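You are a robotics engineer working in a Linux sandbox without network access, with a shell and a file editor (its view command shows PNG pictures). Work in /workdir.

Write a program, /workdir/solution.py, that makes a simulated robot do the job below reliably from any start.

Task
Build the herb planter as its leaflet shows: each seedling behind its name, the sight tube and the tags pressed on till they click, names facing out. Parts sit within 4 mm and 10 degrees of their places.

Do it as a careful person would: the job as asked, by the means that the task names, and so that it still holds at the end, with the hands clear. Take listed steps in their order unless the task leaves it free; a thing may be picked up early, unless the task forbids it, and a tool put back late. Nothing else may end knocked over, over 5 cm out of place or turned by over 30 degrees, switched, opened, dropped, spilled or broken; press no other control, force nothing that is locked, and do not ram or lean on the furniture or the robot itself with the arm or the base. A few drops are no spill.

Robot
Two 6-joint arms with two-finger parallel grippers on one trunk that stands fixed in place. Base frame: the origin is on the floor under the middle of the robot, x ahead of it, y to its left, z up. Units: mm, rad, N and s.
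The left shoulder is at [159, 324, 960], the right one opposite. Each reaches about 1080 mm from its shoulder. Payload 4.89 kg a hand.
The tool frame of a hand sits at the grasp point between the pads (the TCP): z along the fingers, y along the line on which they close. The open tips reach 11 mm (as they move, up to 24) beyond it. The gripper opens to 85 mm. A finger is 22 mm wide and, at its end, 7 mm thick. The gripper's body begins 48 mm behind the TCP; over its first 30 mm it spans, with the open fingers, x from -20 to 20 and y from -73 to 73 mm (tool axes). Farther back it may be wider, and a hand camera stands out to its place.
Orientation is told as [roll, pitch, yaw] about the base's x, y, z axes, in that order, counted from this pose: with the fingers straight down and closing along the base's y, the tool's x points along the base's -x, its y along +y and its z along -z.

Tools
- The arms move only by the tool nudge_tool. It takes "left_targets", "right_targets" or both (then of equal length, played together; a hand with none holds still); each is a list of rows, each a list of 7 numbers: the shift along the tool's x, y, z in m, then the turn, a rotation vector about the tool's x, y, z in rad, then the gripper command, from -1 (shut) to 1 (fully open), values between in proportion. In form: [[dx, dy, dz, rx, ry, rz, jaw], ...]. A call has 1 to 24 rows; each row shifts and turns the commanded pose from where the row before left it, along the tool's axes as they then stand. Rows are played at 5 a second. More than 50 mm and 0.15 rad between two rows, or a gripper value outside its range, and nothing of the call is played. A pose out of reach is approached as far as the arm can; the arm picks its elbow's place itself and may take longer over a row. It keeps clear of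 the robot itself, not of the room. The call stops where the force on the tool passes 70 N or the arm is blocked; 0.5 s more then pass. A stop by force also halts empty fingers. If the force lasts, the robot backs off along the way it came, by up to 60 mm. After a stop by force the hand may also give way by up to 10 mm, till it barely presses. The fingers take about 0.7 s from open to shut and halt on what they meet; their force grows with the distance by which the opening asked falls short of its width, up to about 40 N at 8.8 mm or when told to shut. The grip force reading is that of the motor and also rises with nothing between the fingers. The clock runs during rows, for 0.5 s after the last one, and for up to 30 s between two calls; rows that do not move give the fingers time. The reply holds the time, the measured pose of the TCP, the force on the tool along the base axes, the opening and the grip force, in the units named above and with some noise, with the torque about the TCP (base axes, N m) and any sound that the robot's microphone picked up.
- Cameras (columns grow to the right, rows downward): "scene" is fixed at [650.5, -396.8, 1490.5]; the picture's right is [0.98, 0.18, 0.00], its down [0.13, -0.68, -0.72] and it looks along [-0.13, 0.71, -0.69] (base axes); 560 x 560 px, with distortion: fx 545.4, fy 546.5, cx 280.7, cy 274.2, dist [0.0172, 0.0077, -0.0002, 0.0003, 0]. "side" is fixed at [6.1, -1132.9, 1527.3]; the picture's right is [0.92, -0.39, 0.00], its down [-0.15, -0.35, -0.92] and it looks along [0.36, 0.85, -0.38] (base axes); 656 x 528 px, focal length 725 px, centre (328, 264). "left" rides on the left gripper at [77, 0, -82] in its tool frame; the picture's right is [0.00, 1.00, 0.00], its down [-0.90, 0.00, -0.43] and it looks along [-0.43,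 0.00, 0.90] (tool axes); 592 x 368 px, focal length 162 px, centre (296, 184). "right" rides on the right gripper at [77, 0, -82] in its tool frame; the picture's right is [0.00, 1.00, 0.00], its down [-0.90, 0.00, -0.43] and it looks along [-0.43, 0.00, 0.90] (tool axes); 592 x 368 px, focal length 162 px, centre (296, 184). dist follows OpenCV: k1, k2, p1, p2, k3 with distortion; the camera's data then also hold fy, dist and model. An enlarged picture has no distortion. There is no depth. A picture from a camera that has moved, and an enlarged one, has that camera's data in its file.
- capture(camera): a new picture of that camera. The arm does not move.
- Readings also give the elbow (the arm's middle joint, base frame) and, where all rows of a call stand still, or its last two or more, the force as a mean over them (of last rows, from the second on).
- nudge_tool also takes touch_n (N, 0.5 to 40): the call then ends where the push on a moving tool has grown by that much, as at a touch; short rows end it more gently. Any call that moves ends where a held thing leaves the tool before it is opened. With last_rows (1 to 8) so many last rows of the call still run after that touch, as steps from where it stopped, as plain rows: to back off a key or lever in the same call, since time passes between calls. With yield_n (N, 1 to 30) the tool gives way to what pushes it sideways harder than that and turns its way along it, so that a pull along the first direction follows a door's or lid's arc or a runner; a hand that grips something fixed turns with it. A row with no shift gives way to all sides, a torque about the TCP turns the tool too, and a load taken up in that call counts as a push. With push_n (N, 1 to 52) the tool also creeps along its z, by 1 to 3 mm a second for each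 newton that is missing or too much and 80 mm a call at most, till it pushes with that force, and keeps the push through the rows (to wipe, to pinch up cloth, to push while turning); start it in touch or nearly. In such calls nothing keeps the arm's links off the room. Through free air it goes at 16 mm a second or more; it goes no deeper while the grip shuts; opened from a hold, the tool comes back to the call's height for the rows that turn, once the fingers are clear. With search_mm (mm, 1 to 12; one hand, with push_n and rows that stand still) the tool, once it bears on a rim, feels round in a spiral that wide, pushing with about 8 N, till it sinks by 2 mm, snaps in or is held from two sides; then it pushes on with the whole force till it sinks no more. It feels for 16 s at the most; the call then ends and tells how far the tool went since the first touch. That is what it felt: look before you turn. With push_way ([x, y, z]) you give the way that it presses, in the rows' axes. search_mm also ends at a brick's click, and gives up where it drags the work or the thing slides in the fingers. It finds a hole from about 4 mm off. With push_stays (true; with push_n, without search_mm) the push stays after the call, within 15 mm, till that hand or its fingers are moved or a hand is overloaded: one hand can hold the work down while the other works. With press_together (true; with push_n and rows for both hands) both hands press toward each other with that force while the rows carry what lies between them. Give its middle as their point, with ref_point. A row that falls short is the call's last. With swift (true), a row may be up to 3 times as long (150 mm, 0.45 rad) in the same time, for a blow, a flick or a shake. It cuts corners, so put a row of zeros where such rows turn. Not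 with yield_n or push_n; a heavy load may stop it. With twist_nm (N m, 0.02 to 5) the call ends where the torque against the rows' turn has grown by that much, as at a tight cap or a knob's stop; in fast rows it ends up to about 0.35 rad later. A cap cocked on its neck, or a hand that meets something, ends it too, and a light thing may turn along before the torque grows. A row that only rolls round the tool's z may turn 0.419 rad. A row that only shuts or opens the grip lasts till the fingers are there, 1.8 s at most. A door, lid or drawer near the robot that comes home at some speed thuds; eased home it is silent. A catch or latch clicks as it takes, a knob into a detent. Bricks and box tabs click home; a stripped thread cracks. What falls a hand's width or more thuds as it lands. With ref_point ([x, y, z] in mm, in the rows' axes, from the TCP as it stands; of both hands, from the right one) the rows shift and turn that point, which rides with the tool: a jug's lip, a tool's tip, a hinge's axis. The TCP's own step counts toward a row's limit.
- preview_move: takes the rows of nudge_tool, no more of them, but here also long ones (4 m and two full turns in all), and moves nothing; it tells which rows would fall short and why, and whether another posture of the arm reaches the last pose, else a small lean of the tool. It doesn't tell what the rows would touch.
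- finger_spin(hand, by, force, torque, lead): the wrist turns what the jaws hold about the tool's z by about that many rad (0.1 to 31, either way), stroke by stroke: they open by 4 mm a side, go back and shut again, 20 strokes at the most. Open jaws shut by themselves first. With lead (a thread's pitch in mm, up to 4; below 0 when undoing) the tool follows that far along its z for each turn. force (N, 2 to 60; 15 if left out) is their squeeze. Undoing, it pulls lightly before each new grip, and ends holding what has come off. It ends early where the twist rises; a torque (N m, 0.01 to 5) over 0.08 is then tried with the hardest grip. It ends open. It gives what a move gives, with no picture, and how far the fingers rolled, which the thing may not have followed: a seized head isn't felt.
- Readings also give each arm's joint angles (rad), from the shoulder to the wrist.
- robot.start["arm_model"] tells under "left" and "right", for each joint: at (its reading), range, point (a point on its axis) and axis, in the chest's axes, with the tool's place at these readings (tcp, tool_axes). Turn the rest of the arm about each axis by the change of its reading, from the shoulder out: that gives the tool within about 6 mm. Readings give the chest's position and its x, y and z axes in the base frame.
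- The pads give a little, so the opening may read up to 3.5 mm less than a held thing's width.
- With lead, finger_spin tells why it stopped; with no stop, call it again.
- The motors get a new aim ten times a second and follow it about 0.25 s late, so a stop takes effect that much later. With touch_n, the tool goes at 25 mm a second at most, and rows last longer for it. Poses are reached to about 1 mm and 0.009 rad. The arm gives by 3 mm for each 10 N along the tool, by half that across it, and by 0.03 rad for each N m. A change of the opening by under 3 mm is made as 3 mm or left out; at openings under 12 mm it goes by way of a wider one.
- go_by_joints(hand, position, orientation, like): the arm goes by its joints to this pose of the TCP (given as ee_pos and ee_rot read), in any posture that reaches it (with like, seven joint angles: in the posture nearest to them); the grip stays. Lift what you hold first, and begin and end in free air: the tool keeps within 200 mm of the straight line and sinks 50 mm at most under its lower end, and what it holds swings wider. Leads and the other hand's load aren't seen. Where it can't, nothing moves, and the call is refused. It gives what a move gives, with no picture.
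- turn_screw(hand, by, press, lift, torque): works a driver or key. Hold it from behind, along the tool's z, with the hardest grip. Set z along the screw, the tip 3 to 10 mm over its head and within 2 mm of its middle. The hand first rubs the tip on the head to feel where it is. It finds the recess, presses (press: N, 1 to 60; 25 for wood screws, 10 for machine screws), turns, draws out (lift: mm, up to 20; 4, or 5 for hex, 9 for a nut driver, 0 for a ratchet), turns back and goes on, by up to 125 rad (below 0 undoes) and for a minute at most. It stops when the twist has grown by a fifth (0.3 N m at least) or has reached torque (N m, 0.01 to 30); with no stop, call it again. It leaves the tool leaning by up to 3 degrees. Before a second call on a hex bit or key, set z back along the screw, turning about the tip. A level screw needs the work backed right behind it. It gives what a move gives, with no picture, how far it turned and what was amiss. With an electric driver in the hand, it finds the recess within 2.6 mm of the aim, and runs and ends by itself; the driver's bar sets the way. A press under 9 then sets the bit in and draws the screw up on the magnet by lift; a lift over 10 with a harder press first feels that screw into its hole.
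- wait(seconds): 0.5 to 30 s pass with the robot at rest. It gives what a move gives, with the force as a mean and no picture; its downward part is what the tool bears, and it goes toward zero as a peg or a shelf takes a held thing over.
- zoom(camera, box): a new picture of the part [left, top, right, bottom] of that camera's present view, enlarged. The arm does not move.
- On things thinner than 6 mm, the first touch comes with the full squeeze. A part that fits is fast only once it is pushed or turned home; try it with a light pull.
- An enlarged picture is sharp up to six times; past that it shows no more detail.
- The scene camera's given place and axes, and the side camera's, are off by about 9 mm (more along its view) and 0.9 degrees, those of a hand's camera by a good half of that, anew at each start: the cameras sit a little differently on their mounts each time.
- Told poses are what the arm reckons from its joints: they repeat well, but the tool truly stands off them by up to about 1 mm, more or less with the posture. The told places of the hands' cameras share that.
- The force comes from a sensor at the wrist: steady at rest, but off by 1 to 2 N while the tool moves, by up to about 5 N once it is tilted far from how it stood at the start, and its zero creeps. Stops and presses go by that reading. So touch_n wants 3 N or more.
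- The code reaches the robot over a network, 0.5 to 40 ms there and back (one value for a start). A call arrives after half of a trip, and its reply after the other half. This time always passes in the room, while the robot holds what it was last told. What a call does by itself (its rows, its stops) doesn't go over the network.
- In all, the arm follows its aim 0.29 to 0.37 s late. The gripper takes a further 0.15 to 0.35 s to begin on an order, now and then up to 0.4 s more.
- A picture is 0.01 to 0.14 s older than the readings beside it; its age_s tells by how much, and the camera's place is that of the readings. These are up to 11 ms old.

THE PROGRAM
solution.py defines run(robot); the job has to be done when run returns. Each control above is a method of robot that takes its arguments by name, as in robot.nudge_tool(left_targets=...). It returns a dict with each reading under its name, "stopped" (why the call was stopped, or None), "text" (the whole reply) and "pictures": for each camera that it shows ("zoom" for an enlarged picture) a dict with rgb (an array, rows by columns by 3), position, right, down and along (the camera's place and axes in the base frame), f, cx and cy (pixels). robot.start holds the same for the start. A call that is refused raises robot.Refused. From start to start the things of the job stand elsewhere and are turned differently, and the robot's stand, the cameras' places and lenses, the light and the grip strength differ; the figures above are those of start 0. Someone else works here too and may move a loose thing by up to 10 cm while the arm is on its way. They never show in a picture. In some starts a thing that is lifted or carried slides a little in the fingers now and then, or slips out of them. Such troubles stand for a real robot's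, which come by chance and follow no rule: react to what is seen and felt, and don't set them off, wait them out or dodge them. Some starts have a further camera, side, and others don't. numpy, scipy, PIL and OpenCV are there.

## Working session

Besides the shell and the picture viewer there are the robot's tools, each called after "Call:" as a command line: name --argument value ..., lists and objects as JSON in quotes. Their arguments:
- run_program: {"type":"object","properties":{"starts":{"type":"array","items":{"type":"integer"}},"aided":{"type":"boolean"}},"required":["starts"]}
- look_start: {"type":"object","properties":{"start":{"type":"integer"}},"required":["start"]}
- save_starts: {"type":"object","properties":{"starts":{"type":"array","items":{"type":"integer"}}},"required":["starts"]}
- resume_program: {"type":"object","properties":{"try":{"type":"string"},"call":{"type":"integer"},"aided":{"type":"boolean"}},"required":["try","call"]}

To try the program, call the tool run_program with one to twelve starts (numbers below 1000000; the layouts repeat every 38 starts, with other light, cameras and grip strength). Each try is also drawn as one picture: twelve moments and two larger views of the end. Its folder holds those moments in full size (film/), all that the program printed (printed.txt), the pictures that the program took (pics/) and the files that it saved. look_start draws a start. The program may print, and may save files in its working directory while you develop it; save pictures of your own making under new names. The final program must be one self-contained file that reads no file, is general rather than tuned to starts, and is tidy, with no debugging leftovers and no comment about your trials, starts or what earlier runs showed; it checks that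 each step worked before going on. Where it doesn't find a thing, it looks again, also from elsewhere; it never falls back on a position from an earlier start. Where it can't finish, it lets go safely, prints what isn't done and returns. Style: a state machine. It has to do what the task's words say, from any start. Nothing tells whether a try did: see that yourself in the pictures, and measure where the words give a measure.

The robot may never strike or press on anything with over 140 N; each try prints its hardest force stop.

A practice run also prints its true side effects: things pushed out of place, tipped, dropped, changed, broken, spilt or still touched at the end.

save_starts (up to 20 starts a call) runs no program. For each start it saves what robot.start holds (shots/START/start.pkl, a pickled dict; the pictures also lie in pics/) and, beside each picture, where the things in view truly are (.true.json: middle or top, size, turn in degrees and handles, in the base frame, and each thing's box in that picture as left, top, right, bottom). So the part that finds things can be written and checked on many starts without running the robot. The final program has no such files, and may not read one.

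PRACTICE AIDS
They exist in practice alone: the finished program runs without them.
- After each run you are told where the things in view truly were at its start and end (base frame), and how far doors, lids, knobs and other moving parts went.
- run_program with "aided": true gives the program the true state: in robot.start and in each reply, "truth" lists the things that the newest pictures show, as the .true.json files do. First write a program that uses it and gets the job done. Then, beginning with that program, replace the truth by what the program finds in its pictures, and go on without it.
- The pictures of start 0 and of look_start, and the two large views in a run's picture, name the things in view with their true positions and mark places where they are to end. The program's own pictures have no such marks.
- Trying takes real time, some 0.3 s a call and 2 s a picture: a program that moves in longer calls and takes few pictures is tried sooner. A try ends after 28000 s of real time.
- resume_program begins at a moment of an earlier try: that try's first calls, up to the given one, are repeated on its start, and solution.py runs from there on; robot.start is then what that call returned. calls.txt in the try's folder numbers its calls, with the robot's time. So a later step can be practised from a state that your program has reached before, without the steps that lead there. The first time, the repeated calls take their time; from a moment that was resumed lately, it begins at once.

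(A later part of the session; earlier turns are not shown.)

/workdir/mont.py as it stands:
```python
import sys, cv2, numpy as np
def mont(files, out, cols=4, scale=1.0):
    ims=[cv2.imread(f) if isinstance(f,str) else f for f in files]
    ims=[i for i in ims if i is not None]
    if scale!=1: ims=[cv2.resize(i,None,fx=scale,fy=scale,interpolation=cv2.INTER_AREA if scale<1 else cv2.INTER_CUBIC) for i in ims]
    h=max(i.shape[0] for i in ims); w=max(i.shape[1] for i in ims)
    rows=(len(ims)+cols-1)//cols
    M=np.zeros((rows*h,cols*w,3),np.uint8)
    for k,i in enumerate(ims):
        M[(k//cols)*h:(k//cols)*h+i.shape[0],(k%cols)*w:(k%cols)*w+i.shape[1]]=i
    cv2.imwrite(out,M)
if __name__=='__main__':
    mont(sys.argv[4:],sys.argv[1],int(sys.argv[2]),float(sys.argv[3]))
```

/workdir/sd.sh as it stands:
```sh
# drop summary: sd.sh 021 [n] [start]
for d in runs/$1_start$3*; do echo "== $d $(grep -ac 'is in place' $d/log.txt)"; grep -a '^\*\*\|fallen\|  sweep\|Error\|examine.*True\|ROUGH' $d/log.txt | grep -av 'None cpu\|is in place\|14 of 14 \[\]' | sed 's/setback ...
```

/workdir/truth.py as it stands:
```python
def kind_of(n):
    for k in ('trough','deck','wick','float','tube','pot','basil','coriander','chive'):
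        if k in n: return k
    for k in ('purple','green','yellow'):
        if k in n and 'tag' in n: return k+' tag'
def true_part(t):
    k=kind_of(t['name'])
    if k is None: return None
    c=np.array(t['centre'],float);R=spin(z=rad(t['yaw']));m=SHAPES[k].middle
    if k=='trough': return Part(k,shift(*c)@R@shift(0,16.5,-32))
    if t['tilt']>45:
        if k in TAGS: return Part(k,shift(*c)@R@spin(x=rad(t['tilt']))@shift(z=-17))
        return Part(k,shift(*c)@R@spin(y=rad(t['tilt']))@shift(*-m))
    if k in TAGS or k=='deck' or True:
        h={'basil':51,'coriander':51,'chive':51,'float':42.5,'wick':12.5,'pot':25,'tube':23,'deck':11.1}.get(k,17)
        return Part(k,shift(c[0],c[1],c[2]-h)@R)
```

Call:
run_program --starts '[80,47,48,49,50,55,56,58,59,60]' --aided true

```text
start 80: the program ran to its end; ended at 2895 s after 2098 calls; force stops 4, the hardest at 95 N; side effects: none; picture: runs/026_start80/film.png
truly, at the start (base frame, mm): planter trough middle [619.0, 378.0, 772.0], turned -90.0 degrees; planter deck middle [519.0, 395.0, 751.0], turned -90.0 degrees; felt wick middle [452.0, 511.0, 753.0], turned -114.0 degrees; herb pot middle [747.0, 646.0, 765.0], turned 32.0 degrees; basil seedling middle [609.0, 146.0, 791.0], turned -82.0 degrees; felt wick middle [446.0, 454.0, 753.0], turned 79.0 degrees; herb pot middle [546.0, 648.0, 765.0], turned 31.0 degrees; coriander seedling middle [682.0, 183.0, 791.0], turned -81.0 degrees; felt wick middle [436.0, 260.0, 753.0], turned -17.0 degrees; herb pot middle [651.0, 626.0, 765.0], turned -120.0 degrees; chive seedling middle [696.0, 81.0, 791.0], turned -90.0 degrees; water float middle [394.0, 469.0, 783.0], turned 99.0 degrees; purple name tag middle [409.0, 187.0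, 748.0], turned -18.0 degrees; green name tag middle [530.0, 195.0, 757.0], turned -61.0 degrees; yellow name tag middle [441.0, 375.0, 748.0], turned 2.0 degrees; sight tube middle [447.0, 598.0, 753.0], turned -63.0 degrees
truly, at the end (base frame, mm): planter trough middle [618.0, 378.0, 772.0], turned -89.0 degrees; planter deck middle [634.0, 377.0, 809.0], turned -89.0 degrees; felt wick middle [635.0, 340.0, 760.0], turned -125.0 degrees; herb pot middle [635.0, 339.0, 798.0], turned -57.0 degrees; basil seedling middle [633.0, 471.0, 828.0], turned -20.0 degrees; felt wick middle [634.0, 472.0, 760.0], turned 161.0 degrees; herb pot middle [634.0, 471.0, 798.0], turned -47.0 degrees; coriander seedling middle [634.0, 405.0, 828.0], turned -20.0 degrees; felt wick middle [634.0, 406.0, 760.0], turned 34.0 degrees; herb pot middle [634.0, 405.0, 798.0], turned -135.0 degrees; chive seedling middle [634.0, 339.0, 828.0], turned 20.0 degrees; water float middle [636.0, 276.0, 790.0], turned 70.0 degrees; purple name tag middle [578.0, 471.0, 767.0], turned -89.0 degrees; green name tag middle [488.0, 255.0, 757.0], turned -116.0 degrees; yellow name tag middle [441.0, 375.0, 748.0], turned 2.0 degrees; sight tube middle [635.0, 275.0, 835.0], turned 57.0 degrees
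  s = (x.conj() * x).real
solution.py:382: RuntimeWarning: overflow encountered in cast
  start = cv2.convexHull(pixels.astype(np.float32), returnPoints=False)[:, 0]
solution.py:408: RuntimeWarning: overflow encountered in cast
  hull = cv2.convexHull(view.project(apply(pose, other.vertices))[0].astype(np.float32))[:, 0]
solution.py:411: RuntimeWarning: invalid value encountered in subtract
  depth = (sides[:, 0] * offsets[..., 1] - sides[:, 1] * offsets[..., 0])
solution.py:412: RuntimeWarning: invalid value encountered in divide
  keep &= (depth / np.maximum(np.linalg.norm(sides, axis=1), 1e-9)).min(1) < -1.5
  y *= step
solution.py:389: RuntimeWarning: invalid value encountered in subtract
  share = ((marks - way[side]) / lengths[side])[:, None]
done 13 real 3720 cpu 428

start 47: the program ran to its end; ended at 2428 s after 1570 calls; force stops 0; side effects: none; picture: runs/026_start47/film.png
truly, at the start (base frame, mm): planter trough middle [641.0, 365.0, 772.0], turned -90.0 degrees; planter deck middle [518.0, 320.0, 751.0], turned -86.0 degrees; felt wick middle [426.0, 648.0, 753.0], turned 111.0 degrees; herb pot middle [656.0, 626.0, 765.0], turned -97.0 degrees; basil seedling middle [566.0, 125.0, 791.0], turned 161.0 degrees; felt wick middle [388.0, 44.0, 753.0], turned -90.0 degrees; herb pot middle [835.0, 597.0, 765.0], turned 110.0 degrees; coriander seedling middle [698.0, 128.0, 791.0], turned -56.0 degrees; felt wick middle [413.0, 415.0, 753.0], turned -19.0 degrees; herb pot middle [638.0, 548.0, 765.0], turned -76.0 degrees; chive seedling middle [610.0, 43.0, 791.0], turned -76.0 degrees; water float middle [495.0, 603.0, 783.0], turned -167.0 degrees; purple name tag middle [433.0, 136.0, 757.0], turned -66.0 degrees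; green name tag middle [487.0, 85.0, 757.0], turned -70.0 degrees; yellow name tag middle [397.0, 242.0, 757.0], turned -123.0 degrees; sight tube middle [542.0, 573.0, 753.0], turned -97.0 degrees
truly, at the end (base frame, mm): planter trough middle [412.0, 554.0, 772.0], turned -104.0 degrees; planter deck middle [518.0, 320.0, 751.0], turned -86.0 degrees; felt wick middle [435.0, 578.0, 760.0], turned 43.0 degrees; herb pot middle [679.0, 651.0, 765.0], turned -126.0 degrees; basil seedling middle [566.0, 125.0, 791.0], turned 161.0 degrees; felt wick middle [418.0, 514.0, 760.0], turned -164.0 degrees; herb pot middle [835.0, 597.0, 765.0], turned 110.0 degrees; coriander seedling middle [698.0, 128.0, 791.0], turned -56.0 degrees; felt wick middle [451.0, 642.0, 760.0], turned 153.0 degrees; herb pot middle [633.0, 674.0, 765.0], turned 166.0 degrees; chive seedling middle [610.0, 43.0, 791.0], turned -76.0 degrees; water float middle [434.0, 516.0, 760.0], turned -13.0 degrees; purple name tag middle [433.0, 136.0, 757.0], turned -66.0 degrees; green name tag middle [487.0, 85.0, 757.0], turned -70.0 degrees; yellow name tag middle [397.0, 242.0, 757.0], turned -123.0 degrees; sight tube middle [366.0, 669.0, 752.0], turned 178.0 degrees
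done 3 real 3259 cpu 487

start 48: the program ran to its end; ended at 3922 s after 2758 calls; force stops 0; side effects: none; picture: runs/026_start48/film.png
truly, at the start (base frame, mm): planter trough middle [738.0, 289.0, 772.0], turned -92.0 degrees; planter deck middle [631.0, 297.0, 751.0], turned -90.0 degrees; felt wick middle [488.0, 475.0, 753.0], turned -168.0 degrees; herb pot middle [722.0, 578.0, 765.0], turned -91.0 degrees; basil seedling middle [584.0, 0.0, 791.0], turned -69.0 degrees; felt wick middle [656.0, 482.0, 753.0], turned -119.0 degrees; herb pot middle [776.0, 498.0, 765.0], turned -115.0 degrees; coriander seedling middle [757.0, 83.0, 791.0], turned 32.0 degrees; felt wick middle [488.0, 205.0, 753.0], turned 170.0 degrees; herb pot middle [615.0, 580.0, 765.0], turned 30.0 degrees; chive seedling middle [861.0, 22.0, 791.0], turned -77.0 degrees; water float middle [547.0, 424.0, 783.0], turned -77.0 degrees; purple name tag middle [555.0, 186.0, 748.0], turned 39.0 degrees; green name tag middle [682.0, 45.0, 748.0], turned -103.0 degrees; yellow name tag middle [522.0, 278.0, 748.0], turned -133.0 degrees; sight tube middle [602.0, 479.0, 753.0], turned 1.0 degrees
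truly, at the end (base frame, mm): planter trough middle [737.0, 288.0, 772.0], turned -91.0 degrees; planter deck middle [753.0, 288.0, 809.0], turned -91.0 degrees; felt wick middle [753.0, 316.0, 760.0], turned 150.0 degrees; herb pot middle [755.0, 381.0, 798.0], turned 158.0 degrees; basil seedling middle [755.0, 382.0, 828.0], turned -10.0 degrees; felt wick middle [753.0, 250.0, 760.0], turned -133.0 degrees; herb pot middle [752.0, 251.0, 798.0], turned -25.0 degrees; coriander seedling middle [754.0, 317.0, 828.0], turned -168.0 degrees; felt wick middle [755.0, 382.0, 760.0], turned -145.0 degrees; herb pot middle [754.0, 316.0, 798.0], turned 15.0 degrees; chive seedling middle [752.0, 251.0, 828.0], turned 177.0 degrees; water float middle [750.0, 186.0, 790.0], turned -57.0 degrees; purple name tag middle [555.0, 186.0, 748.0], turned 39.0 degrees; green name tag middle [682.0, 45.0, 748.0], turned -103.0 degrees; yellow name tag middle [522.0, 278.0, 748.0], turned -133.0 degrees; sight tube middle [751.0, 186.0, 835.0], turned -170.0 degrees
done 11 real 4903 cpu 544

start 49: the program ran to its end; ended at 839 s after 536 calls; force stops 0; side effects: none; picture: runs/026_start49/film.png
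truly, at the start (base frame, mm): planter trough middle [663.0, 385.0, 772.0], turned -95.0 degrees; planter deck middle [534.0, 401.0, 751.0], turned -86.0 degrees; felt wick middle [579.0, 690.0, 753.0], turned -51.0 degrees; herb pot middle [653.0, 670.0, 765.0], turned -78.0 degrees; basil seedling middle [559.0, 95.0, 791.0], turned -100.0 degrees; felt wick middle [429.0, 468.0, 753.0], turned -70.0 degrees; herb pot middle [667.0, 578.0, 765.0], turned -70.0 degrees; coriander seedling middle [700.0, 182.0, 791.0], turned -84.0 degrees; felt wick middle [512.0, 637.0, 753.0], turned 136.0 degrees; herb pot middle [578.0, 583.0, 765.0], turned 104.0 degrees; chive seedling middle [764.0, 123.0, 791.0], turned -93.0 degrees; water float middle [396.0, 410.0, 783.0], turned -96.0 degrees; purple name tag middle [414.0, 271.0, 748.0], turned 102.0 degrees; green name tag middle [469.0, 141.0, 748.0], turned 15.0 degrees; yellow name tag middle [449.0, 347.0, 748.0], turned 129.0 degrees; sight tube middle [418.0, 588.0, 763.0], turned -120.0 degrees
truly, at the end (base frame, mm): planter trough middle [663.0, 386.0, 772.0], turned -95.0 degrees; planter deck middle [534.0, 401.0, 751.0], turned -86.0 degrees; felt wick middle [579.0, 690.0, 753.0], turned -51.0 degrees; herb pot middle [653.0, 670.0, 765.0], turned -78.0 degrees; basil seedling middle [559.0, 95.0, 791.0], turned -100.0 degrees; felt wick middle [703.0, 492.0, 760.0], turned -53.0 degrees; herb pot middle [667.0, 578.0, 765.0], turned -70.0 degrees; coriander seedling middle [700.0, 182.0, 791.0], turned -84.0 degrees; felt wick middle [512.0, 637.0, 753.0], turned 136.0 degrees; herb pot middle [578.0, 583.0, 765.0], turned 104.0 degrees; chive seedling middle [764.0, 123.0, 791.0], turned -93.0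 degrees; water float middle [396.0, 410.0, 783.0], turned -96.0 degrees; purple name tag middle [414.0, 271.0, 748.0], turned 102.0 degrees; green name tag middle [469.0, 141.0, 748.0], turned 15.0 degrees; yellow name tag middle [449.0, 347.0, 748.0], turned 129.0 degrees; sight tube middle [418.0, 588.0, 763.0], turned -120.0 degrees
done 0 real 1289 cpu 200

start 50: the program ran to its end; ended at 2132 s after 1489 calls; force stops 0; side effects: none; picture: runs/026_start50/film.png
truly, at the start (base frame, mm): planter trough middle [640.0, 335.0, 772.0], turned -99.0 degrees; planter deck middle [519.0, 345.0, 751.0], turned -90.0 degrees; felt wick middle [450.0, 300.0, 753.0], turned 59.0 degrees; herb pot middle [737.0, 634.0, 765.0], turned -112.0 degrees; basil seedling middle [569.0, 92.0, 791.0], turned -31.0 degrees; felt wick middle [389.0, 591.0, 753.0], turned 172.0 degrees; herb pot middle [695.0, 530.0, 765.0], turned -92.0 degrees; coriander seedling middle [687.0, 143.0, 791.0], turned -111.0 degrees; felt wick middle [589.0, 521.0, 753.0], turned 90.0 degrees; herb pot middle [436.0, 445.0, 765.0], turned -121.0 degrees; chive seedling middle [724.0, 76.0, 791.0], turned -2.0 degrees; water float middle [520.0, 568.0, 783.0], turned -40.0 degrees; purple name tag middle [451.0, 98.0, 748.0], turned 90.0 degrees; green name tag middle [443.0, 163.0, 757.0], turned -74.0 degrees; yellow name tag middle [390.0, 322.0, 757.0], turned -106.0 degrees; sight tube middle [610.0, 631.0, 753.0], turned 96.0 degrees
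truly, at the end (base frame, mm): planter trough middle [640.0, 335.0, 772.0], turned -99.0 degrees; planter deck middle [656.0, 333.0, 809.0], turned -99.0 degrees; felt wick middle [650.0, 295.0, 760.0], turned 58.0 degrees; herb pot middle [661.0, 361.0, 798.0], turned 95.0 degrees; basil seedling middle [672.0, 425.0, 828.0], turned -10.0 degrees; felt wick middle [671.0, 425.0, 760.0], turned 73.0 degrees; herb pot middle [650.0, 295.0, 798.0], turned 144.0 degrees; coriander seedling middle [660.0, 361.0, 828.0], turned -45.0 degrees; felt wick middle [661.0, 360.0, 760.0], turned 55.0 degrees; herb pot middle [671.0, 425.0, 798.0], turned 169.0 degrees; chive seedling middle [650.0, 295.0, 828.0], turned 94.0 degrees; water float middle [639.0, 233.0, 790.0], turned -80.0 degrees; purple name tag middle [617.0, 434.0, 767.0], turned -99.0 degrees; green name tag middle [607.0, 369.0, 767.0], turned -99.0 degrees; yellow name tag middle [596.0, 304.0, 767.0], turned -99.0 degrees; sight tube middle [639.0, 232.0, 835.0], turned -178.0 degrees
done 15 real 2890 cpu 241

start 55: the program ran to its end; ended at 2172 s after 1550 calls; force stops 0; side effects: none; picture: runs/026_start55/film.png
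truly, at the start (base frame, mm): planter trough middle [642.0, 357.0, 772.0], turned -82.0 degrees; planter deck middle [522.0, 304.0, 751.0], turned -92.0 degrees; felt wick middle [529.0, 483.0, 753.0], turned -162.0 degrees; herb pot middle [811.0, 580.0, 765.0], turned -147.0 degrees; basil seedling middle [506.0, 10.0, 791.0], turned 73.0 degrees; felt wick middle [404.0, 98.0, 753.0], turned 43.0 degrees; herb pot middle [581.0, 587.0, 765.0], turned -50.0 degrees; coriander seedling middle [664.0, 95.0, 791.0], turned -109.0 degrees; felt wick middle [513.0, 103.0, 753.0], turned -22.0 degrees; herb pot middle [405.0, 546.0, 765.0], turned 60.0 degrees; chive seedling middle [655.0, 6.0, 791.0], turned -80.0 degrees; water float middle [390.0, 331.0, 783.0], turned -89.0 degrees; purple name tag middle [441.0, 186.0, 748.0], turned 174.0 degrees; green name tag middle [450.0, 84.0, 757.0], turned -81.0 degrees; yellow name tag middle [431.0, 265.0, 748.0], turned 40.0 degrees; sight tube middle [442.0, 416.0, 753.0], turned -133.0 degrees
truly, at the end (base frame, mm): planter trough middle [675.0, 268.0, 772.0], turned -85.0 degrees; planter deck middle [692.0, 269.0, 809.0], turned -85.0 degrees; felt wick middle [683.0, 363.0, 760.0], turned -177.0 degrees; herb pot middle [696.0, 230.0, 798.0], turned -127.0 degrees; basil seedling middle [684.0, 362.0, 828.0], turned 123.0 degrees; felt wick middle [689.0, 297.0, 760.0], turned 63.0 degrees; herb pot middle [690.0, 297.0, 798.0], turned -134.0 degrees; coriander seedling middle [690.0, 297.0, 828.0], turned -104.0 degrees; felt wick middle [695.0, 231.0, 760.0], turned 21.0 degrees; herb pot middle [683.0, 362.0, 798.0], turned 35.0 degrees; chive seedling middle [696.0, 229.0, 828.0], turned -60.0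 degrees; water float middle [701.0, 167.0, 790.0], turned -96.0 degrees; purple name tag middle [629.0, 358.0, 767.0], turned -85.0 degrees; green name tag middle [634.0, 292.0, 767.0], turned -85.0 degrees; yellow name tag middle [640.0, 226.0, 767.0], turned -85.0 degrees; sight tube middle [701.0, 167.0, 835.0], turned -120.0 degrees
done 15 real 2858 cpu 248

start 56: the program ran to its end; ended at 204 s after 127 calls; force stops 0; side effects: none; picture: runs/026_start56/film.png
truly, at the start (base frame, mm): planter trough middle [765.0, 358.0, 772.0], turned -92.0 degrees; planter deck middle [635.0, 326.0, 751.0], turned -93.0 degrees; felt wick middle [583.0, 613.0, 753.0], turned 172.0 degrees; herb pot middle [804.0, 621.0, 765.0], turned -13.0 degrees; basil seedling middle [716.0, 56.0, 791.0], turned -93.0 degrees; felt wick middle [484.0, 633.0, 753.0], turned -92.0 degrees; herb pot middle [794.0, 546.0, 765.0], turned -94.0 degrees; coriander seedling middle [765.0, 145.0, 791.0], turned -94.0 degrees; felt wick middle [672.0, 657.0, 753.0], turned -16.0 degrees; herb pot middle [709.0, 595.0, 765.0], turned 176.0 degrees; chive seedling middle [640.0, 62.0, 791.0], turned -83.0 degrees; water float middle [553.0, 400.0, 783.0], turned 2.0 degrees; purple name tag middle [551.0, 215.0, 748.0], turned 12.0 degrees; green name tag middle [552.0, 120.0, 748.0], turned 82.0 degrees; yellow name tag middle [524.0, 287.0, 748.0], turned 114.0 degrees; sight tube middle [513.0, 456.0, 753.0], turned 98.0 degrees
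truly, at the end (base frame, mm): planter trough middle [738.0, 372.0, 772.0], turned -91.0 degrees; planter deck middle [635.0, 326.0, 751.0], turned -93.0 degrees; felt wick middle [583.0, 613.0, 753.0], turned 172.0 degrees; herb pot middle [804.0, 621.0, 765.0], turned -13.0 degrees; basil seedling middle [716.0, 56.0, 791.0], turned -93.0 degrees; felt wick middle [603.0, 525.0, 753.0], turned -114.0 degrees; herb pot middle [794.0, 546.0, 765.0], turned -94.0 degrees; coriander seedling middle [765.0, 145.0, 791.0], turned -94.0 degrees; felt wick middle [672.0, 657.0, 753.0], turned -16.0 degrees; herb pot middle [709.0, 595.0, 765.0], turned 176.0 degrees; chive seedling middle [640.0, 62.0, 791.0], turned -83.0 degrees; water float middle [553.0, 400.0, 783.0], turned 2.0 degrees; purple name tag middle [551.0, 215.0, 748.0], turned 12.0 degrees; green name tag middle [552.0, 120.0, 748.0], turned 82.0 degrees; yellow name tag middle [524.0, 287.0, 748.0], turned 114.0 degrees; sight tube middle [513.0, 456.0, 753.0], turned 98.0 degrees
done 0 real 446 cpu 58

start 58: the program ran to its end; ended at 1857 s after 1334 calls; force stops 0; side effects: none; picture: runs/026_start58/film.png
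truly, at the start (base frame, mm): planter trough middle [631.0, 371.0, 772.0], turned -95.0 degrees; planter deck middle [519.0, 345.0, 751.0], turned -90.0 degrees; felt wick middle [380.0, 472.0, 753.0], turned -128.0 degrees; herb pot middle [418.0, 622.0, 765.0], turned -154.0 degrees; basil seedling middle [542.0, 98.0, 791.0], turned 144.0 degrees; felt wick middle [452.0, 349.0, 753.0], turned -11.0 degrees; herb pot middle [559.0, 663.0, 765.0], turned -38.0 degrees; coriander seedling middle [590.0, 176.0, 791.0], turned -116.0 degrees; felt wick middle [390.0, 131.0, 753.0], turned 112.0 degrees; herb pot middle [626.0, 575.0, 765.0], turned -113.0 degrees; chive seedling middle [642.0, 96.0, 791.0], turned 42.0 degrees; water float middle [523.0, 564.0, 783.0], turned 168.0 degrees; purple name tag middle [453.0, 200.0, 757.0], turned -109.0 degrees; green name tag middle [477.0, 113.0, 757.0], turned -97.0 degrees; yellow name tag middle [437.0, 296.0, 748.0], turned 0.0 degrees; sight tube middle [462.0, 522.0, 753.0], turned 150.0 degrees
truly, at the end (base frame, mm): planter trough middle [629.0, 372.0, 772.0], turned -95.0 degrees; planter deck middle [645.0, 371.0, 809.0], turned -95.0 degrees; felt wick middle [648.0, 398.0, 760.0], turned -166.0 degrees; herb pot middle [654.0, 464.0, 798.0], turned -174.0 degrees; basil seedling middle [654.0, 465.0, 828.0], turned -114.0 degrees; felt wick middle [642.0, 332.0, 760.0], turned -37.0 degrees; herb pot middle [643.0, 333.0, 798.0], turned 150.0 degrees; coriander seedling middle [648.0, 398.0, 828.0], turned -61.0 degrees; felt wick middle [653.0, 464.0, 760.0], turned 47.0 degrees; herb pot middle [647.0, 398.0, 798.0], turned -164.0 degrees; chive seedling middle [643.0, 333.0, 828.0], turned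 67.0 degrees; water float middle [636.0, 269.0, 790.0], turned 133.0 degrees; purple name tag middle [599.0, 469.0, 767.0], turned -96.0 degrees; green name tag middle [593.0, 403.0, 767.0], turned -96.0 degrees; yellow name tag middle [587.0, 337.0, 767.0], turned -96.0 degrees; sight tube middle [636.0, 269.0, 835.0], turned 162.0 degrees
done 15 real 2536 cpu 178

start 59: the program ran to its end; ended at 902 s after 627 calls; force stops 0; side effects: none; picture: runs/026_start59/film.png
truly, at the start (base frame, mm): planter trough middle [581.0, 395.0, 772.0], turned -90.0 degrees; planter deck middle [448.0, 354.0, 751.0], turned -92.0 degrees; felt wick middle [443.0, 516.0, 753.0], turned -106.0 degrees; herb pot middle [574.0, 664.0, 765.0], turned -85.0 degrees; basil seedling middle [546.0, 84.0, 791.0], turned -82.0 degrees; felt wick middle [333.0, 695.0, 753.0], turned -20.0 degrees; herb pot middle [727.0, 669.0, 765.0], turned -89.0 degrees; coriander seedling middle [596.0, 169.0, 791.0], turned -90.0 degrees; felt wick middle [466.0, 187.0, 753.0], turned -121.0 degrees; herb pot middle [533.0, 584.0, 765.0], turned -54.0 degrees; chive seedling middle [697.0, 123.0, 791.0], turned -76.0 degrees; water float middle [660.0, 339.0, 783.0], turned 13.0 degrees; purple name tag middle [377.0, 238.0, 748.0], turned 76.0 degrees; green name tag middle [382.0, 161.0, 757.0], turned -113.0 degrees; yellow name tag middle [336.0, 366.0, 757.0], turned -114.0 degrees; sight tube middle [416.0, 579.0, 753.0], turned -32.0 degrees
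truly, at the end (base frame, mm): planter trough middle [581.0, 395.0, 772.0], turned -90.0 degrees; planter deck middle [448.0, 354.0, 751.0], turned -92.0 degrees; felt wick middle [597.0, 489.0, 760.0], turned -151.0 degrees; herb pot middle [574.0, 664.0, 765.0], turned -85.0 degrees; basil seedling middle [546.0, 84.0, 791.0], turned -82.0 degrees; felt wick middle [597.0, 423.0, 760.0], turned -77.0 degrees; herb pot middle [727.0, 669.0, 765.0], turned -89.0 degrees; coriander seedling middle [596.0, 169.0, 791.0], turned -90.0 degrees; felt wick middle [491.0, 321.0, 750.0], turned -92.0 degrees; herb pot middle [533.0, 584.0, 765.0], turned -54.0 degrees; chive seedling middle [697.0, 123.0, 791.0], turned -76.0 degrees; water float middle [660.0, 339.0, 783.0], turned 13.0 degrees; purple name tag middle [377.0, 238.0, 748.0], turned 76.0 degrees; green name tag middle [382.0, 161.0, 757.0], turned -113.0 degrees; yellow name tag middle [336.0, 366.0, 757.0], turned -114.0 degrees; sight tube middle [416.0, 579.0, 753.0], turned -32.0 degrees
done 2 real 1345 cpu 173

start 60: the program ran to its end; ended at 2213 s after 1547 calls; force stops 0; side effects: none; picture: runs/026_start60/film.png
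truly, at the start (base frame, mm): planter trough middle [688.0, 404.0, 772.0], turned -97.0 degrees; planter deck middle [559.0, 398.0, 751.0], turned -91.0 degrees; felt wick middle [478.0, 576.0, 753.0], turned 126.0 degrees; herb pot middle [802.0, 665.0, 765.0], turned 10.0 degrees; basil seedling middle [632.0, 191.0, 791.0], turned -57.0 degrees; felt wick middle [483.0, 359.0, 753.0], turned -22.0 degrees; herb pot middle [556.0, 572.0, 765.0], turned 93.0 degrees; coriander seedling middle [704.0, 208.0, 791.0], turned -82.0 degrees; felt wick middle [430.0, 528.0, 753.0], turned 133.0 degrees; herb pot middle [678.0, 626.0, 765.0], turned -40.0 degrees; chive seedling middle [715.0, 122.0, 791.0], turned -115.0 degrees; water float middle [723.0, 695.0, 783.0], turned 156.0 degrees; purple name tag middle [476.0, 208.0, 748.0], turned -5.0 degrees; green name tag middle [635.0, 123.0, 757.0], turned -92.0 degrees; yellow name tag middle [450.0, 429.0, 757.0], turned -98.0 degrees; sight tube middle [564.0, 693.0, 763.0], turned -89.0 degrees
truly, at the end (base frame, mm): planter trough middle [688.0, 405.0, 772.0], turned -97.0 degrees; planter deck middle [704.0, 403.0, 809.0], turned -97.0 degrees; felt wick middle [708.0, 430.0, 760.0], turned 106.0 degrees; herb pot middle [699.0, 365.0, 798.0], turned 83.0 degrees; basil seedling middle [715.0, 497.0, 828.0], turned -27.0 degrees; felt wick middle [715.0, 496.0, 760.0], turned -99.0 degrees; herb pot middle [715.0, 496.0, 798.0], turned 86.0 degrees; coriander seedling middle [708.0, 430.0, 828.0], turned -4.0 degrees; felt wick middle [699.0, 365.0, 760.0], turned 106.0 degrees; herb pot middle [708.0, 430.0, 798.0], turned -78.0 degrees; chive seedling middle [699.0, 366.0, 828.0], turned -89.0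 degrees; water float middle [692.0, 301.0, 790.0], turned -7.0 degrees; purple name tag middle [661.0, 502.0, 767.0], turned -97.0 degrees; green name tag middle [653.0, 437.0, 767.0], turned -98.0 degrees; yellow name tag middle [645.0, 371.0, 767.0], turned -97.0 degrees; sight tube middle [691.0, 302.0, 835.0], turned -172.0 degrees
done 15 real 3017 cpu 368
```

```bash
cd /workdir; for s in 56 49 59 47; do bash sd.sh 026 40 $s; done
```

```text
== runs/026_start56 0
170 s aim: the planter isn't seen where it was
173 s put_back: stopped in row 9 (left hand): the arm was blocked (forearm on something outside); the commanded pose is 
175 s put_back: stopped in row 4 (left hand): the arm was blocked (forearm on something outside); the commanded pose is 
177 s put_back: stopped in row 4 (left hand): the arm was blocked (forearm on something outside); the commanded pose is 
178 s put_back: stopped in row 4 (left hand): the arm was blocked (forearm on something outside); the commanded pose is 
179 s put_back: stopped in row 4 (left hand): the arm was blocked (forearm on something outside); the commanded pose is 
180 s put_back: stopped in row 4 (left hand): the arm was blocked (forearm on something outside); the commanded pose is 
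182 s put_back: stopped in row 4 (left hand): the arm was blocked (forearm on something outside); the commanded pose is 
184 s put_back: stopped in row 4 (left hand): the arm was blocked (forearm on something outside); the commanded pose is 
185 s put_back: stopped in row 4 (left hand): the arm was blocked (forearm on something outside); the commanded pose is 
185 s not done: wick, wick, wick, float, deck, tube, pot, pot, pot, basil, coriander, chive, purple tag, green tag, yell
== runs/026_start49 0
DROP wick 0.78 [-94.   0. 130.]
158 s carry: the wick slipped
  sweep ['wick'] []
  fallen? p26..29 wick [688. 478.] 0.91 at [702. 491. 760.] tilt 1 err [-0.1  0.3  0.5] cpu 5
  plan #178 wick [702. 491.] ROUGH tilt 8>8 open 31 merit -10.0 cpu 7.0
284 s grasp: the fingers met something on their way down
  sweep [] []
  plan #234 wick [702. 491.] ROUGH tilt 8>8 open 31 merit -11.9 cpu 7.7
378 s grasp: the fingers met something on their way down
  sweep [] []
  plan #293 wick [702. 492.] ROUGH tilt 8>8 open 31 merit -17.7 cpu 7.3
468 s grasp: the fingers met something on their way down
  sweep [] []
  plan #350 wick [702. 491.] ROUGH tilt 8>8 open 31 merit -19.8 cpu 7.5
560 s grasp: the fingers met something on their way down
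  sweep [] []
  plan #408 wick [702. 492.] ROUGH tilt 8>8 open 31 merit -25.8 cpu 7.1
648 s grasp: the fingers met something on their way down
  sweep [] []
  plan #465 wick [702. 492.] ROUGH tilt 8>8 open 31 merit -27.9 cpu 7.7
740 s grasp: the fingers met something on their way down
  sweep [] []
  plan #523 wick [702. 492.] ROUGH tilt 8>8 open 31 merit -33.7 cpu 7.1
829 s grasp: the fingers met something on their way down
829 s not done: wick, wick, wick, float, deck, tube, pot, pot, pot, basil, coriander, chive, purple tag, green tag, yell
== runs/026_start59 2
DROP wick 0.58 [ 45. -30. 132.]
162 s carry: the wick slipped
  sweep ['wick'] [('wick', 0.71, [491.0, 321.0, 751.0])]
337 s approach: the wick isn't where it was
  sweep ['wick'] [('wick', 0.7, [491.0, 320.0, 751.0])]
417 s approach: the wick isn't where it was
  sweep ['wick'] [('wick', 0.74, [491.0, 324.0, 751.0])]
497 s approach: the wick isn't where it was
  sweep ['wick'] [('wick', 0.67, [491.0, 320.0, 751.0])]
577 s approach: the wick isn't where it was
  sweep ['wick'] [('wick', 0.7, [491.0, 321.0, 751.0])]
656 s approach: the wick isn't where it was
  sweep ['wick'] [('wick', 0.72, [491.0, 324.0, 751.0])]
736 s approach: the wick isn't where it was
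  sweep ['wick'] [('wick', 0.73, [491.0, 319.0, 751.0])]
816 s approach: the wick isn't where it was
  sweep ['wick'] [('wick', 0.68, [491.0, 321.0, 751.0])]
894 s approach: the wick isn't where it was
894 s not done: wick, float, deck, tube, pot, pot, pot, basil, coriander, chive, purple tag, green tag, yellow tag
== runs/026_start47 3
  sweep 14 of 14 [('wick', 0.47, [641.0, 513.0, 752.0]), ('yellow tag', 0.47, [397.0, 242.0, 758.0])]
  fallen? p18..21 yellow tag [397. 242.] 0.58 at [397. 242. 758.] tilt 0 err [ 0.5 -0.1  1. ] a179.5 cpu 4
DROP wick 1.00 [-94.  -0.  65.]
229 s carry: the wick slipped
  sweep ['wick'] []
  examine p37 wick True 0.91 [657. 458. 760.] err [ 0.1 -0.6 -0.3]
417 s grasp: the fingers met something on their way down
  sweep ['wick'] [('wick', 0.63, [389.0, 43.0, 753.0])]
  examine p58 wick True 0.96 [388.  43. 753.] err [ 0.4 -0.6 -0.3]
540 s grasp: the fingers met something on their way down
  sweep ['wick'] []
  sweep ['wick'] []
965 s search_closely: no wick in sight
  sweep ['wick'] [('wick', 0.63, [388.0, 43.0, 753.0])]
  examine p123 wick True 0.96 [388.  43. 753.] err [ 0.3 -0.8 -0. ]
DROP float 0.77 [ 82.  -1. 161.]
1147 s carry: the float slipped
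  sweep ['float'] [('float', 0.44, [900.0, 589.0, 750.0])]
  fallen? p143..146 float [657. 283.] 0.96 at [640. 270. 782.] tilt 57 err [-0.  -0.4  1.8] a86.7 cpu 7
  plan #889 float [640. 270.] ROUGH tilt 0>0 open 58 merit -6.5 cpu 11.8
1295 s carry: stopped in row 2 (left hand): the force on the tool changed by as much as was asked; the commanded pose no
  sweep ['float', 'tube', 'pot'] [('pot', 0.77, [678.0, 652.0, 765.0]), ('pot', 0.76, [633.0, 675.0, 765.0])]
  fallen? p158..161 float [640. 270.] 0.98 at [654. 262. 778.] tilt 64 err [ 0.4 -0.   2.3] a90.8 cpu 3
  fallen? p162..165 tube [646. 420.] 0.51 at [673. 449. 781.] tilt 21 err [ 306.1 -218.8   28.7] cpu 4
  plan #1015 float [654. 262.] ROUGH tilt 0>0 open 55 merit -7.9 cpu 11.9
1523 s carry: stopped in row 1 (left hand): the force on the tool changed by as much as was asked; the commanded pose no
  sweep ['tube'] [('tube', 0.7, [367.0, 668.0, 754.0])]
  plan #1092 float [658. 258.] ROUGH tilt 0>0 open 58 merit -5.6 cpu 10.8
  plan #1099 float [661. 249.] ROUGH tilt 0>0 open 61 merit -8.3 cpu 10.4
1669 s carry: stopped in row 1 (left hand): the force on the tool changed by as much as was asked; the commanded pose no
  sweep ['float'] []
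  fallen? p189..192 float [661. 249.] 0.93 at [677. 241. 775.] tilt 69 err [-0.  -0.4  0.9] a93.2 cpu 3
  plan #1200 float [677. 241.] ROUGH tilt 0>0 open 55 merit -7.1 cpu 8.8
1836 s carry: stopped in row 1 (left hand): the force on the tool changed by as much as was asked; the commanded pose no
  sweep ['float', 'tube'] []
  fallen? p204..207 float [677. 241.] 0.93 at [706. 301. 760.] tilt 91 err [ 0.  -0.3  0.5] a89.1 cpu 7
  plan #1351 float [706. 301.] ROUGH tilt 0>0 open 61 merit -14.1 cpu 5.1
2118 s carry: stopped in row 4 (left hand): the force on the tool changed by as much as was asked; the commanded pose no
  sweep ['tube'] [('tube', 0.71, [367.0, 669.0, 754.0])]
  plan #1435 float [695. 291.] ROUGH tilt 8>8 open 79 merit -17.7 cpu 5.6
```

```bash
cd /workdir && cut -c1-220 runs/026_start56/log.txt | head -30; ls runs/026_start56; tail -45 runs/026_start56/calls.txt | cut -c1-200 | head -40
```

```text
  sweep 14 of 14 []
  room 445.0 682.0 740.6 [844.3 342.2] 2.2 mount [ -1.1   1.1 -10.6] [-0.03  0.22 -0.45] missing []
  plan #82 wick [484. 632.] final tilt 16>16 open 44 merit 5.4 cpu 1.2
     p14 track wick 0.97 moved [-0.   0.2  0. ] err [-0.5 -0.9  0.1]
     p15 track wick 0.95 moved [0.1 0.1 0. ] err [-0.3 -0.8  0.1]
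     #96 {} the held thing left the tool []  F [-0.4, 0.3, 0.8] w 19.9
     p16 in_hand 0.94 d [-0.3  0.  -0.8] [-0.  -0.3  0. ] y0.0 w19.7 err [-0.6 -1.   0.4]
     p17 in_hand 0.95 d [-7.   0.  -5.1] [  0. -50.   0.] y0.1 w19.7 err [ 9.7 -0.3 -1.9] a50.3
     p18 track trough 0.33 moved [0. 0. 0.] err [ 26.4 -14.5   0.6] a0.6
** 170 s setback in aim: the planter isn't seen where it was
     #110 {} the arm was blocked (forearm on something outside) ['the left forearm leant on something, up to 24 N'] off [-88.8 100.3  90.9] F [-0.5, 0.6, -0.4] w 19.7
** 173 s setback in put_back: stopped in row 9 (left hand): the arm was blocked (forearm on something outside); the commanded pose is now the measured one
     #111 {} the arm was blocked (forearm on something outside) ['the left forearm leant on something, up to 69 N'] off [-97.8  86.3 108.3] F [-0.4, 1.1, 0.0] w 19.7
** 175 s setback in put_back: stopped in row 4 (left hand): the arm was blocked (forearm on something outside); the commanded pose is now the measured one
     #112 {} the arm was blocked (forearm on something outside) ['the left forearm leant on something, up to 60 N'] off [-118.2   80.8  111.6] F [-0.3, 0.9, -0.3] w 19.7
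** 177 s setback in put_back: stopped in row 4 (left hand): the arm was blocked (forearm on something outside); the commanded pose is now the measured one
     #113 {} the arm was blocked (forearm on something outside) ['the left forearm leant on something, up to 29 N'] off [-131.1   89.7  112.6] F [-0.2, -0.6, 0.3] w 19.7
** 178 s setback in put_back: stopped in row 4 (left hand): the arm was blocked (forearm on something outside); the commanded pose is now the measured one
     #114 {} the arm was blocked (forearm on something outside) ['the left forearm leant on something, up to 70 N'] off [-139.5   87.1  110.9] F [0.1, 0.4, 0.0] w 19.7
** 179 s setback in put_back: stopped in row 4 (left hand): the arm was blocked (forearm on something outside); the commanded pose is now the measured one
     #115 {} the arm was blocked (forearm on something outside) ['the left forearm leant on something, up to 73 N'] off [-146.1   85.2  109.9] F [0.3, 0.7, -0.1] w 19.7
** 180 s setback in put_back: stopped in row 4 (left hand): the arm was blocked (forearm on something outside); the commanded pose is now the measured one
     #116 {} the arm was blocked (forearm on something outside) ['the left forearm leant on something, up to 95 N'] off [-155.7   71.1  107.8] F [-0.5, 0.3, -0.9] w 19.7
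** 182 s setback in put_back: stopped in row 4 (left hand): the arm was blocked (forearm on something outside); the commanded pose is now the measured one
     #117 {} the arm was blocked (forearm on something outside) ['the left forearm leant on something, up to 28 N'] off [-163.6   78.5  113.2] F [0.1, -0.2, -0.8] w 19.7
** 184 s setback in put_back: stopped in row 4 (left hand): the arm was blocked (forearm on something outside); the commanded pose is now the measured one
     #118 {} the arm was blocked (forearm on something outside) ['the left forearm leant on something, up to 64 N'] off [-169.    77.6  112.4] F [-0.6, 0.5, -0.7] w 19.7
** 185 s setback in put_back: stopped in row 4 (left hand): the arm was blocked (forearm on something outside); the commanded pose is now the measured one
** 185 s not done: wick, wick, wick, float, deck, tube, pot, pot, pot, basil, coriander, chive, purple tag, green tag, yellow tag
     #119 {'touch_n': 3} TOUCH ['the left forearm leant on something, up to 42 N'] off [-170.1   78.4  -13.8] F [0.2, 0.0, -0.1] w 19.7
calls.txt
film
film.png
log.txt
meta.pkl
p000.png
p001.png
p002.png
p003.png
p004.png
p005.png
p006.png
p007.png
p008.png
p009.png
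p010.png
p011.png
p012.png
p013.png
p014.png
p015.png
p016.png
p017.png
p018.png
pics
printed.txt
snap.pkl
solution.py
83 133.1 s nudge_tool
84 134.8 s nudge_tool
85 135.9 s nudge_tool
86 136.9 s nudge_tool
87 138.0 s nudge_tool
88 139.0 s wait
89 139.1 s zoom
90 142.7 s nudge_tool
91 143.7 s wait
92 143.8 s zoom
93 144.9 s nudge_tool
94 146.0 s nudge_tool
95 147.1 s nudge_tool
96 149.4 s nudge_tool
97 150.7 s nudge_tool
98 152.5 s nudge_tool
99 153.6 s wait
100 153.6 s zoom
101 159.1 s nudge_tool
102 163.9 s nudge_tool
103 164.9 s nudge_tool
104 166.0 s nudge_tool
105 167.1 s nudge_tool
106 168.1 s wait
107 168.1 s zoom
108 169.7 s wait
109 169.7 s zoom
110 172.7 s nudge_tool
111 174.7 s nudge_tool
112 176.8 s nudge_tool
113 178.1 s nudge_tool
114 179.3 s nudge_tool
115 180.5 s nudge_tool
116 182.4 s nudge_tool
117 183.6 s nudge_tool
118 184.8 s nudge_tool
119 190.8 s nudge_tool
120 192.5 s nudge_tool
121 194.3 s nudge_tool
122 195.8 s nudge_tool
```

View /workdir/runs/026_start56/film.png

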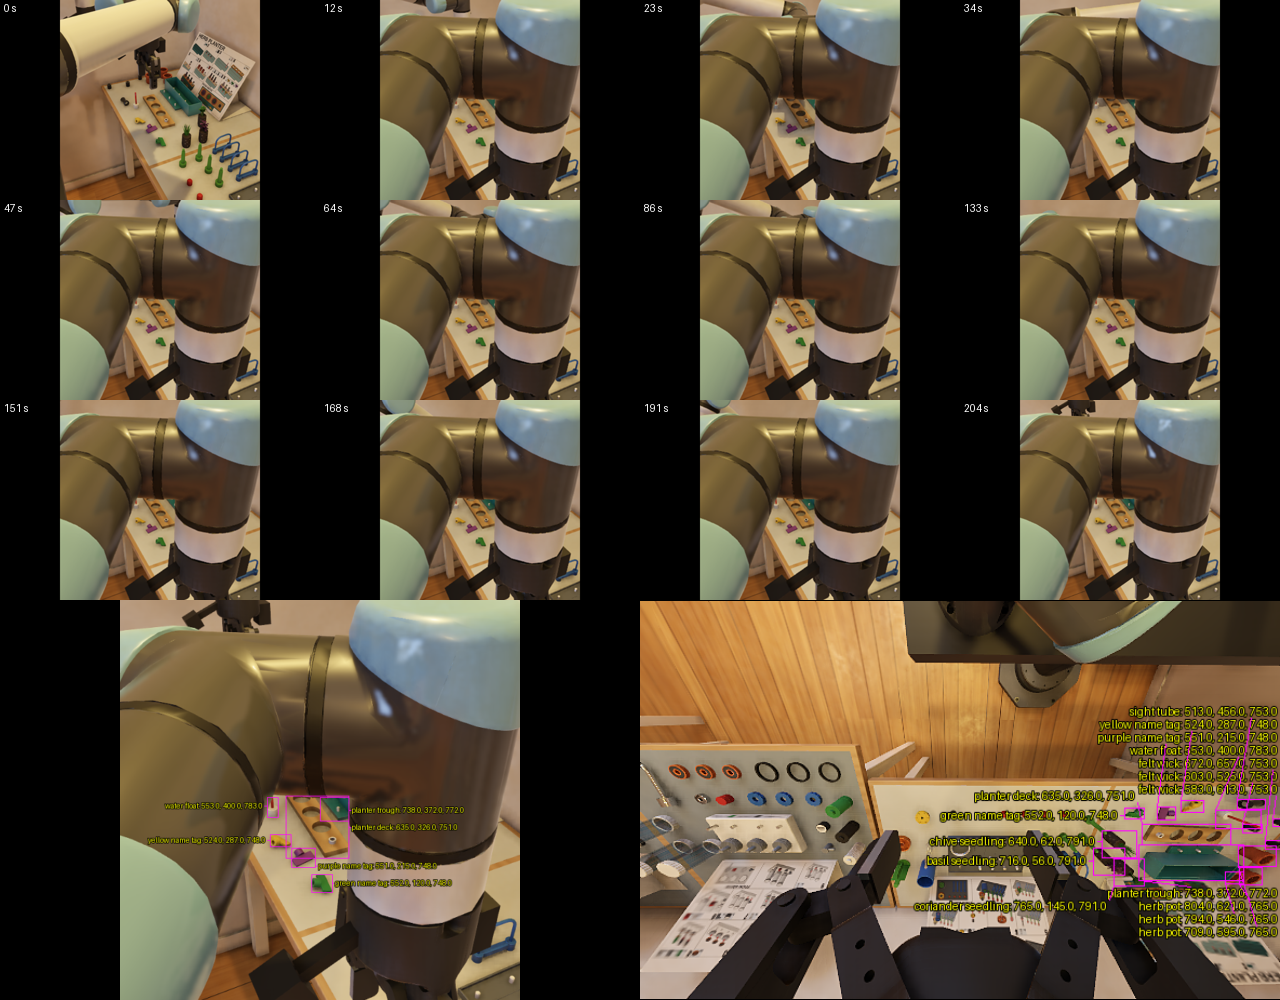

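```bash
cd /workdir && python3 show.py 026_56 16 17 18 cols=2 scale=1.0; cat show.py; cat replay.py
```

```text
# python3 show.py RUN i j k ... [cols=3] [scale=1] [raw]: pictures with the known parts drawn
import glob,pickle,sys
for f in sorted(glob.glob('src/[a-g]_*.py')): exec(open(f).read())
exec(open('truth.py').read())
from mont import mont
def load(d):
    return pickle.load(open(d+'/meta.pkl','rb'))
def view_of(d,M,i,cam=None):
    m=M[i]
    if cam is None: cam=Camera();cam.mount=m['mount'];cam.white=m['white']
    return View({**m['pic'],'rgb':cv2.imread(d+'/p%03d.png'%i)[...,::-1]},cam,m['width'])
def parts_of(m):
    ps=[Part(k,T) for k,T in m['parts']]
    if m['held'] is not None and m['part'] is not None: ps[m['part']].pose=m['tool']@m['held']
    return ps
def draw(view,parts,text='',sp=1.5):
    im=np.ascontiguousarray(view.rgb[...,::-1].astype(np.uint8))
    for p in parts:
        if apply(inverse(view.pose),p.middle)[2]<20: continue
        for pts,n,c in outlines(view,p.shape,p.pose,sp,True,[q for q in parts if q is not p]):
            px=view.project(apply(p.pose,pts))[0]
            for u in px[view.shows(px)]: im[int(round(u[1])),int(round(u[0]))]=(255,0,255)
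    cv2.putText(im,text,(4,16),0,.55,(255,255,0),1)
    return im
if __name__=='__main__':
    d=glob.glob('runs/'+sys.argv[1]+'*')[0] if not sys.argv[1].count('_') else 'runs/'+sys.argv[1].replace('_','_start');M=load(d);o=dict(a.split('=') for a in sys.argv[2:] if '=' in a)
    ims=[]
    for i in [int(a) for a in sys.argv[2:] if a.isdigit()]:
        ps=parts_of(M[i])
        if 'raw' in sys.argv: ps=[]
        ims.append(draw(view_of(d,M,i),ps,'%d %s'%(i,M[i]['state'])))
    mont(ims,'v/a.png',int(o.get('cols',3)),float(o.get('scale',1)))
# python3 replay.py RUN [i ...]: re-runs track / in_hand on the recorded pictures
exec(open('show.py').read().split("if __name__")[0])
import time
d='runs/'+sys.argv[1].replace('_','_start');M=load(d);ims=[]
def err(m,part):
    c=[true_part(t) for t in m['truth'] if kind_of(t['name'])==part.kind]
    if not c: return 'no truth'
    q=min(c,key=lambda q:np.linalg.norm(q.middle-part.middle));return 'err %s'%(part.middle-q.middle).round(1)
for i in [int(a) for a in sys.argv[2:] if a.isdigit()]:
    m=M[i];v=view_of(d,M,i);ps=parts_of(m);p=ps[m['part']];t=time.time()
    if m['state']=='aim':
        k=len(m['seated']);kind=STEPS[k].kind;idx={"tube": 4, "pot": 4, **{herb: 6 + k for k, herb in enumerate(HERBS)}}.get(kind)
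        p=ps[0] if idx is None else ps[m['seated'][idx]];b=p.middle;track([v],p,ps,6,2)
    elif m['held'] is not None:
        b=p.middle;h=in_hand(v,p,m['held'],ps)
        if h is not None: p.pose=v.tool@h
    else: b=p.middle;track([v],p,ps)
    print(i,m['state'],p.kind,'%.2f'%p.score,(p.middle-b).round(1),err(m,p),'t%.1f'%(time.time()-t))
    ims.append(draw(v,ps,'%d %s'%(i,m['state']),.7))
mont(ims,'v/a.png',3)
```

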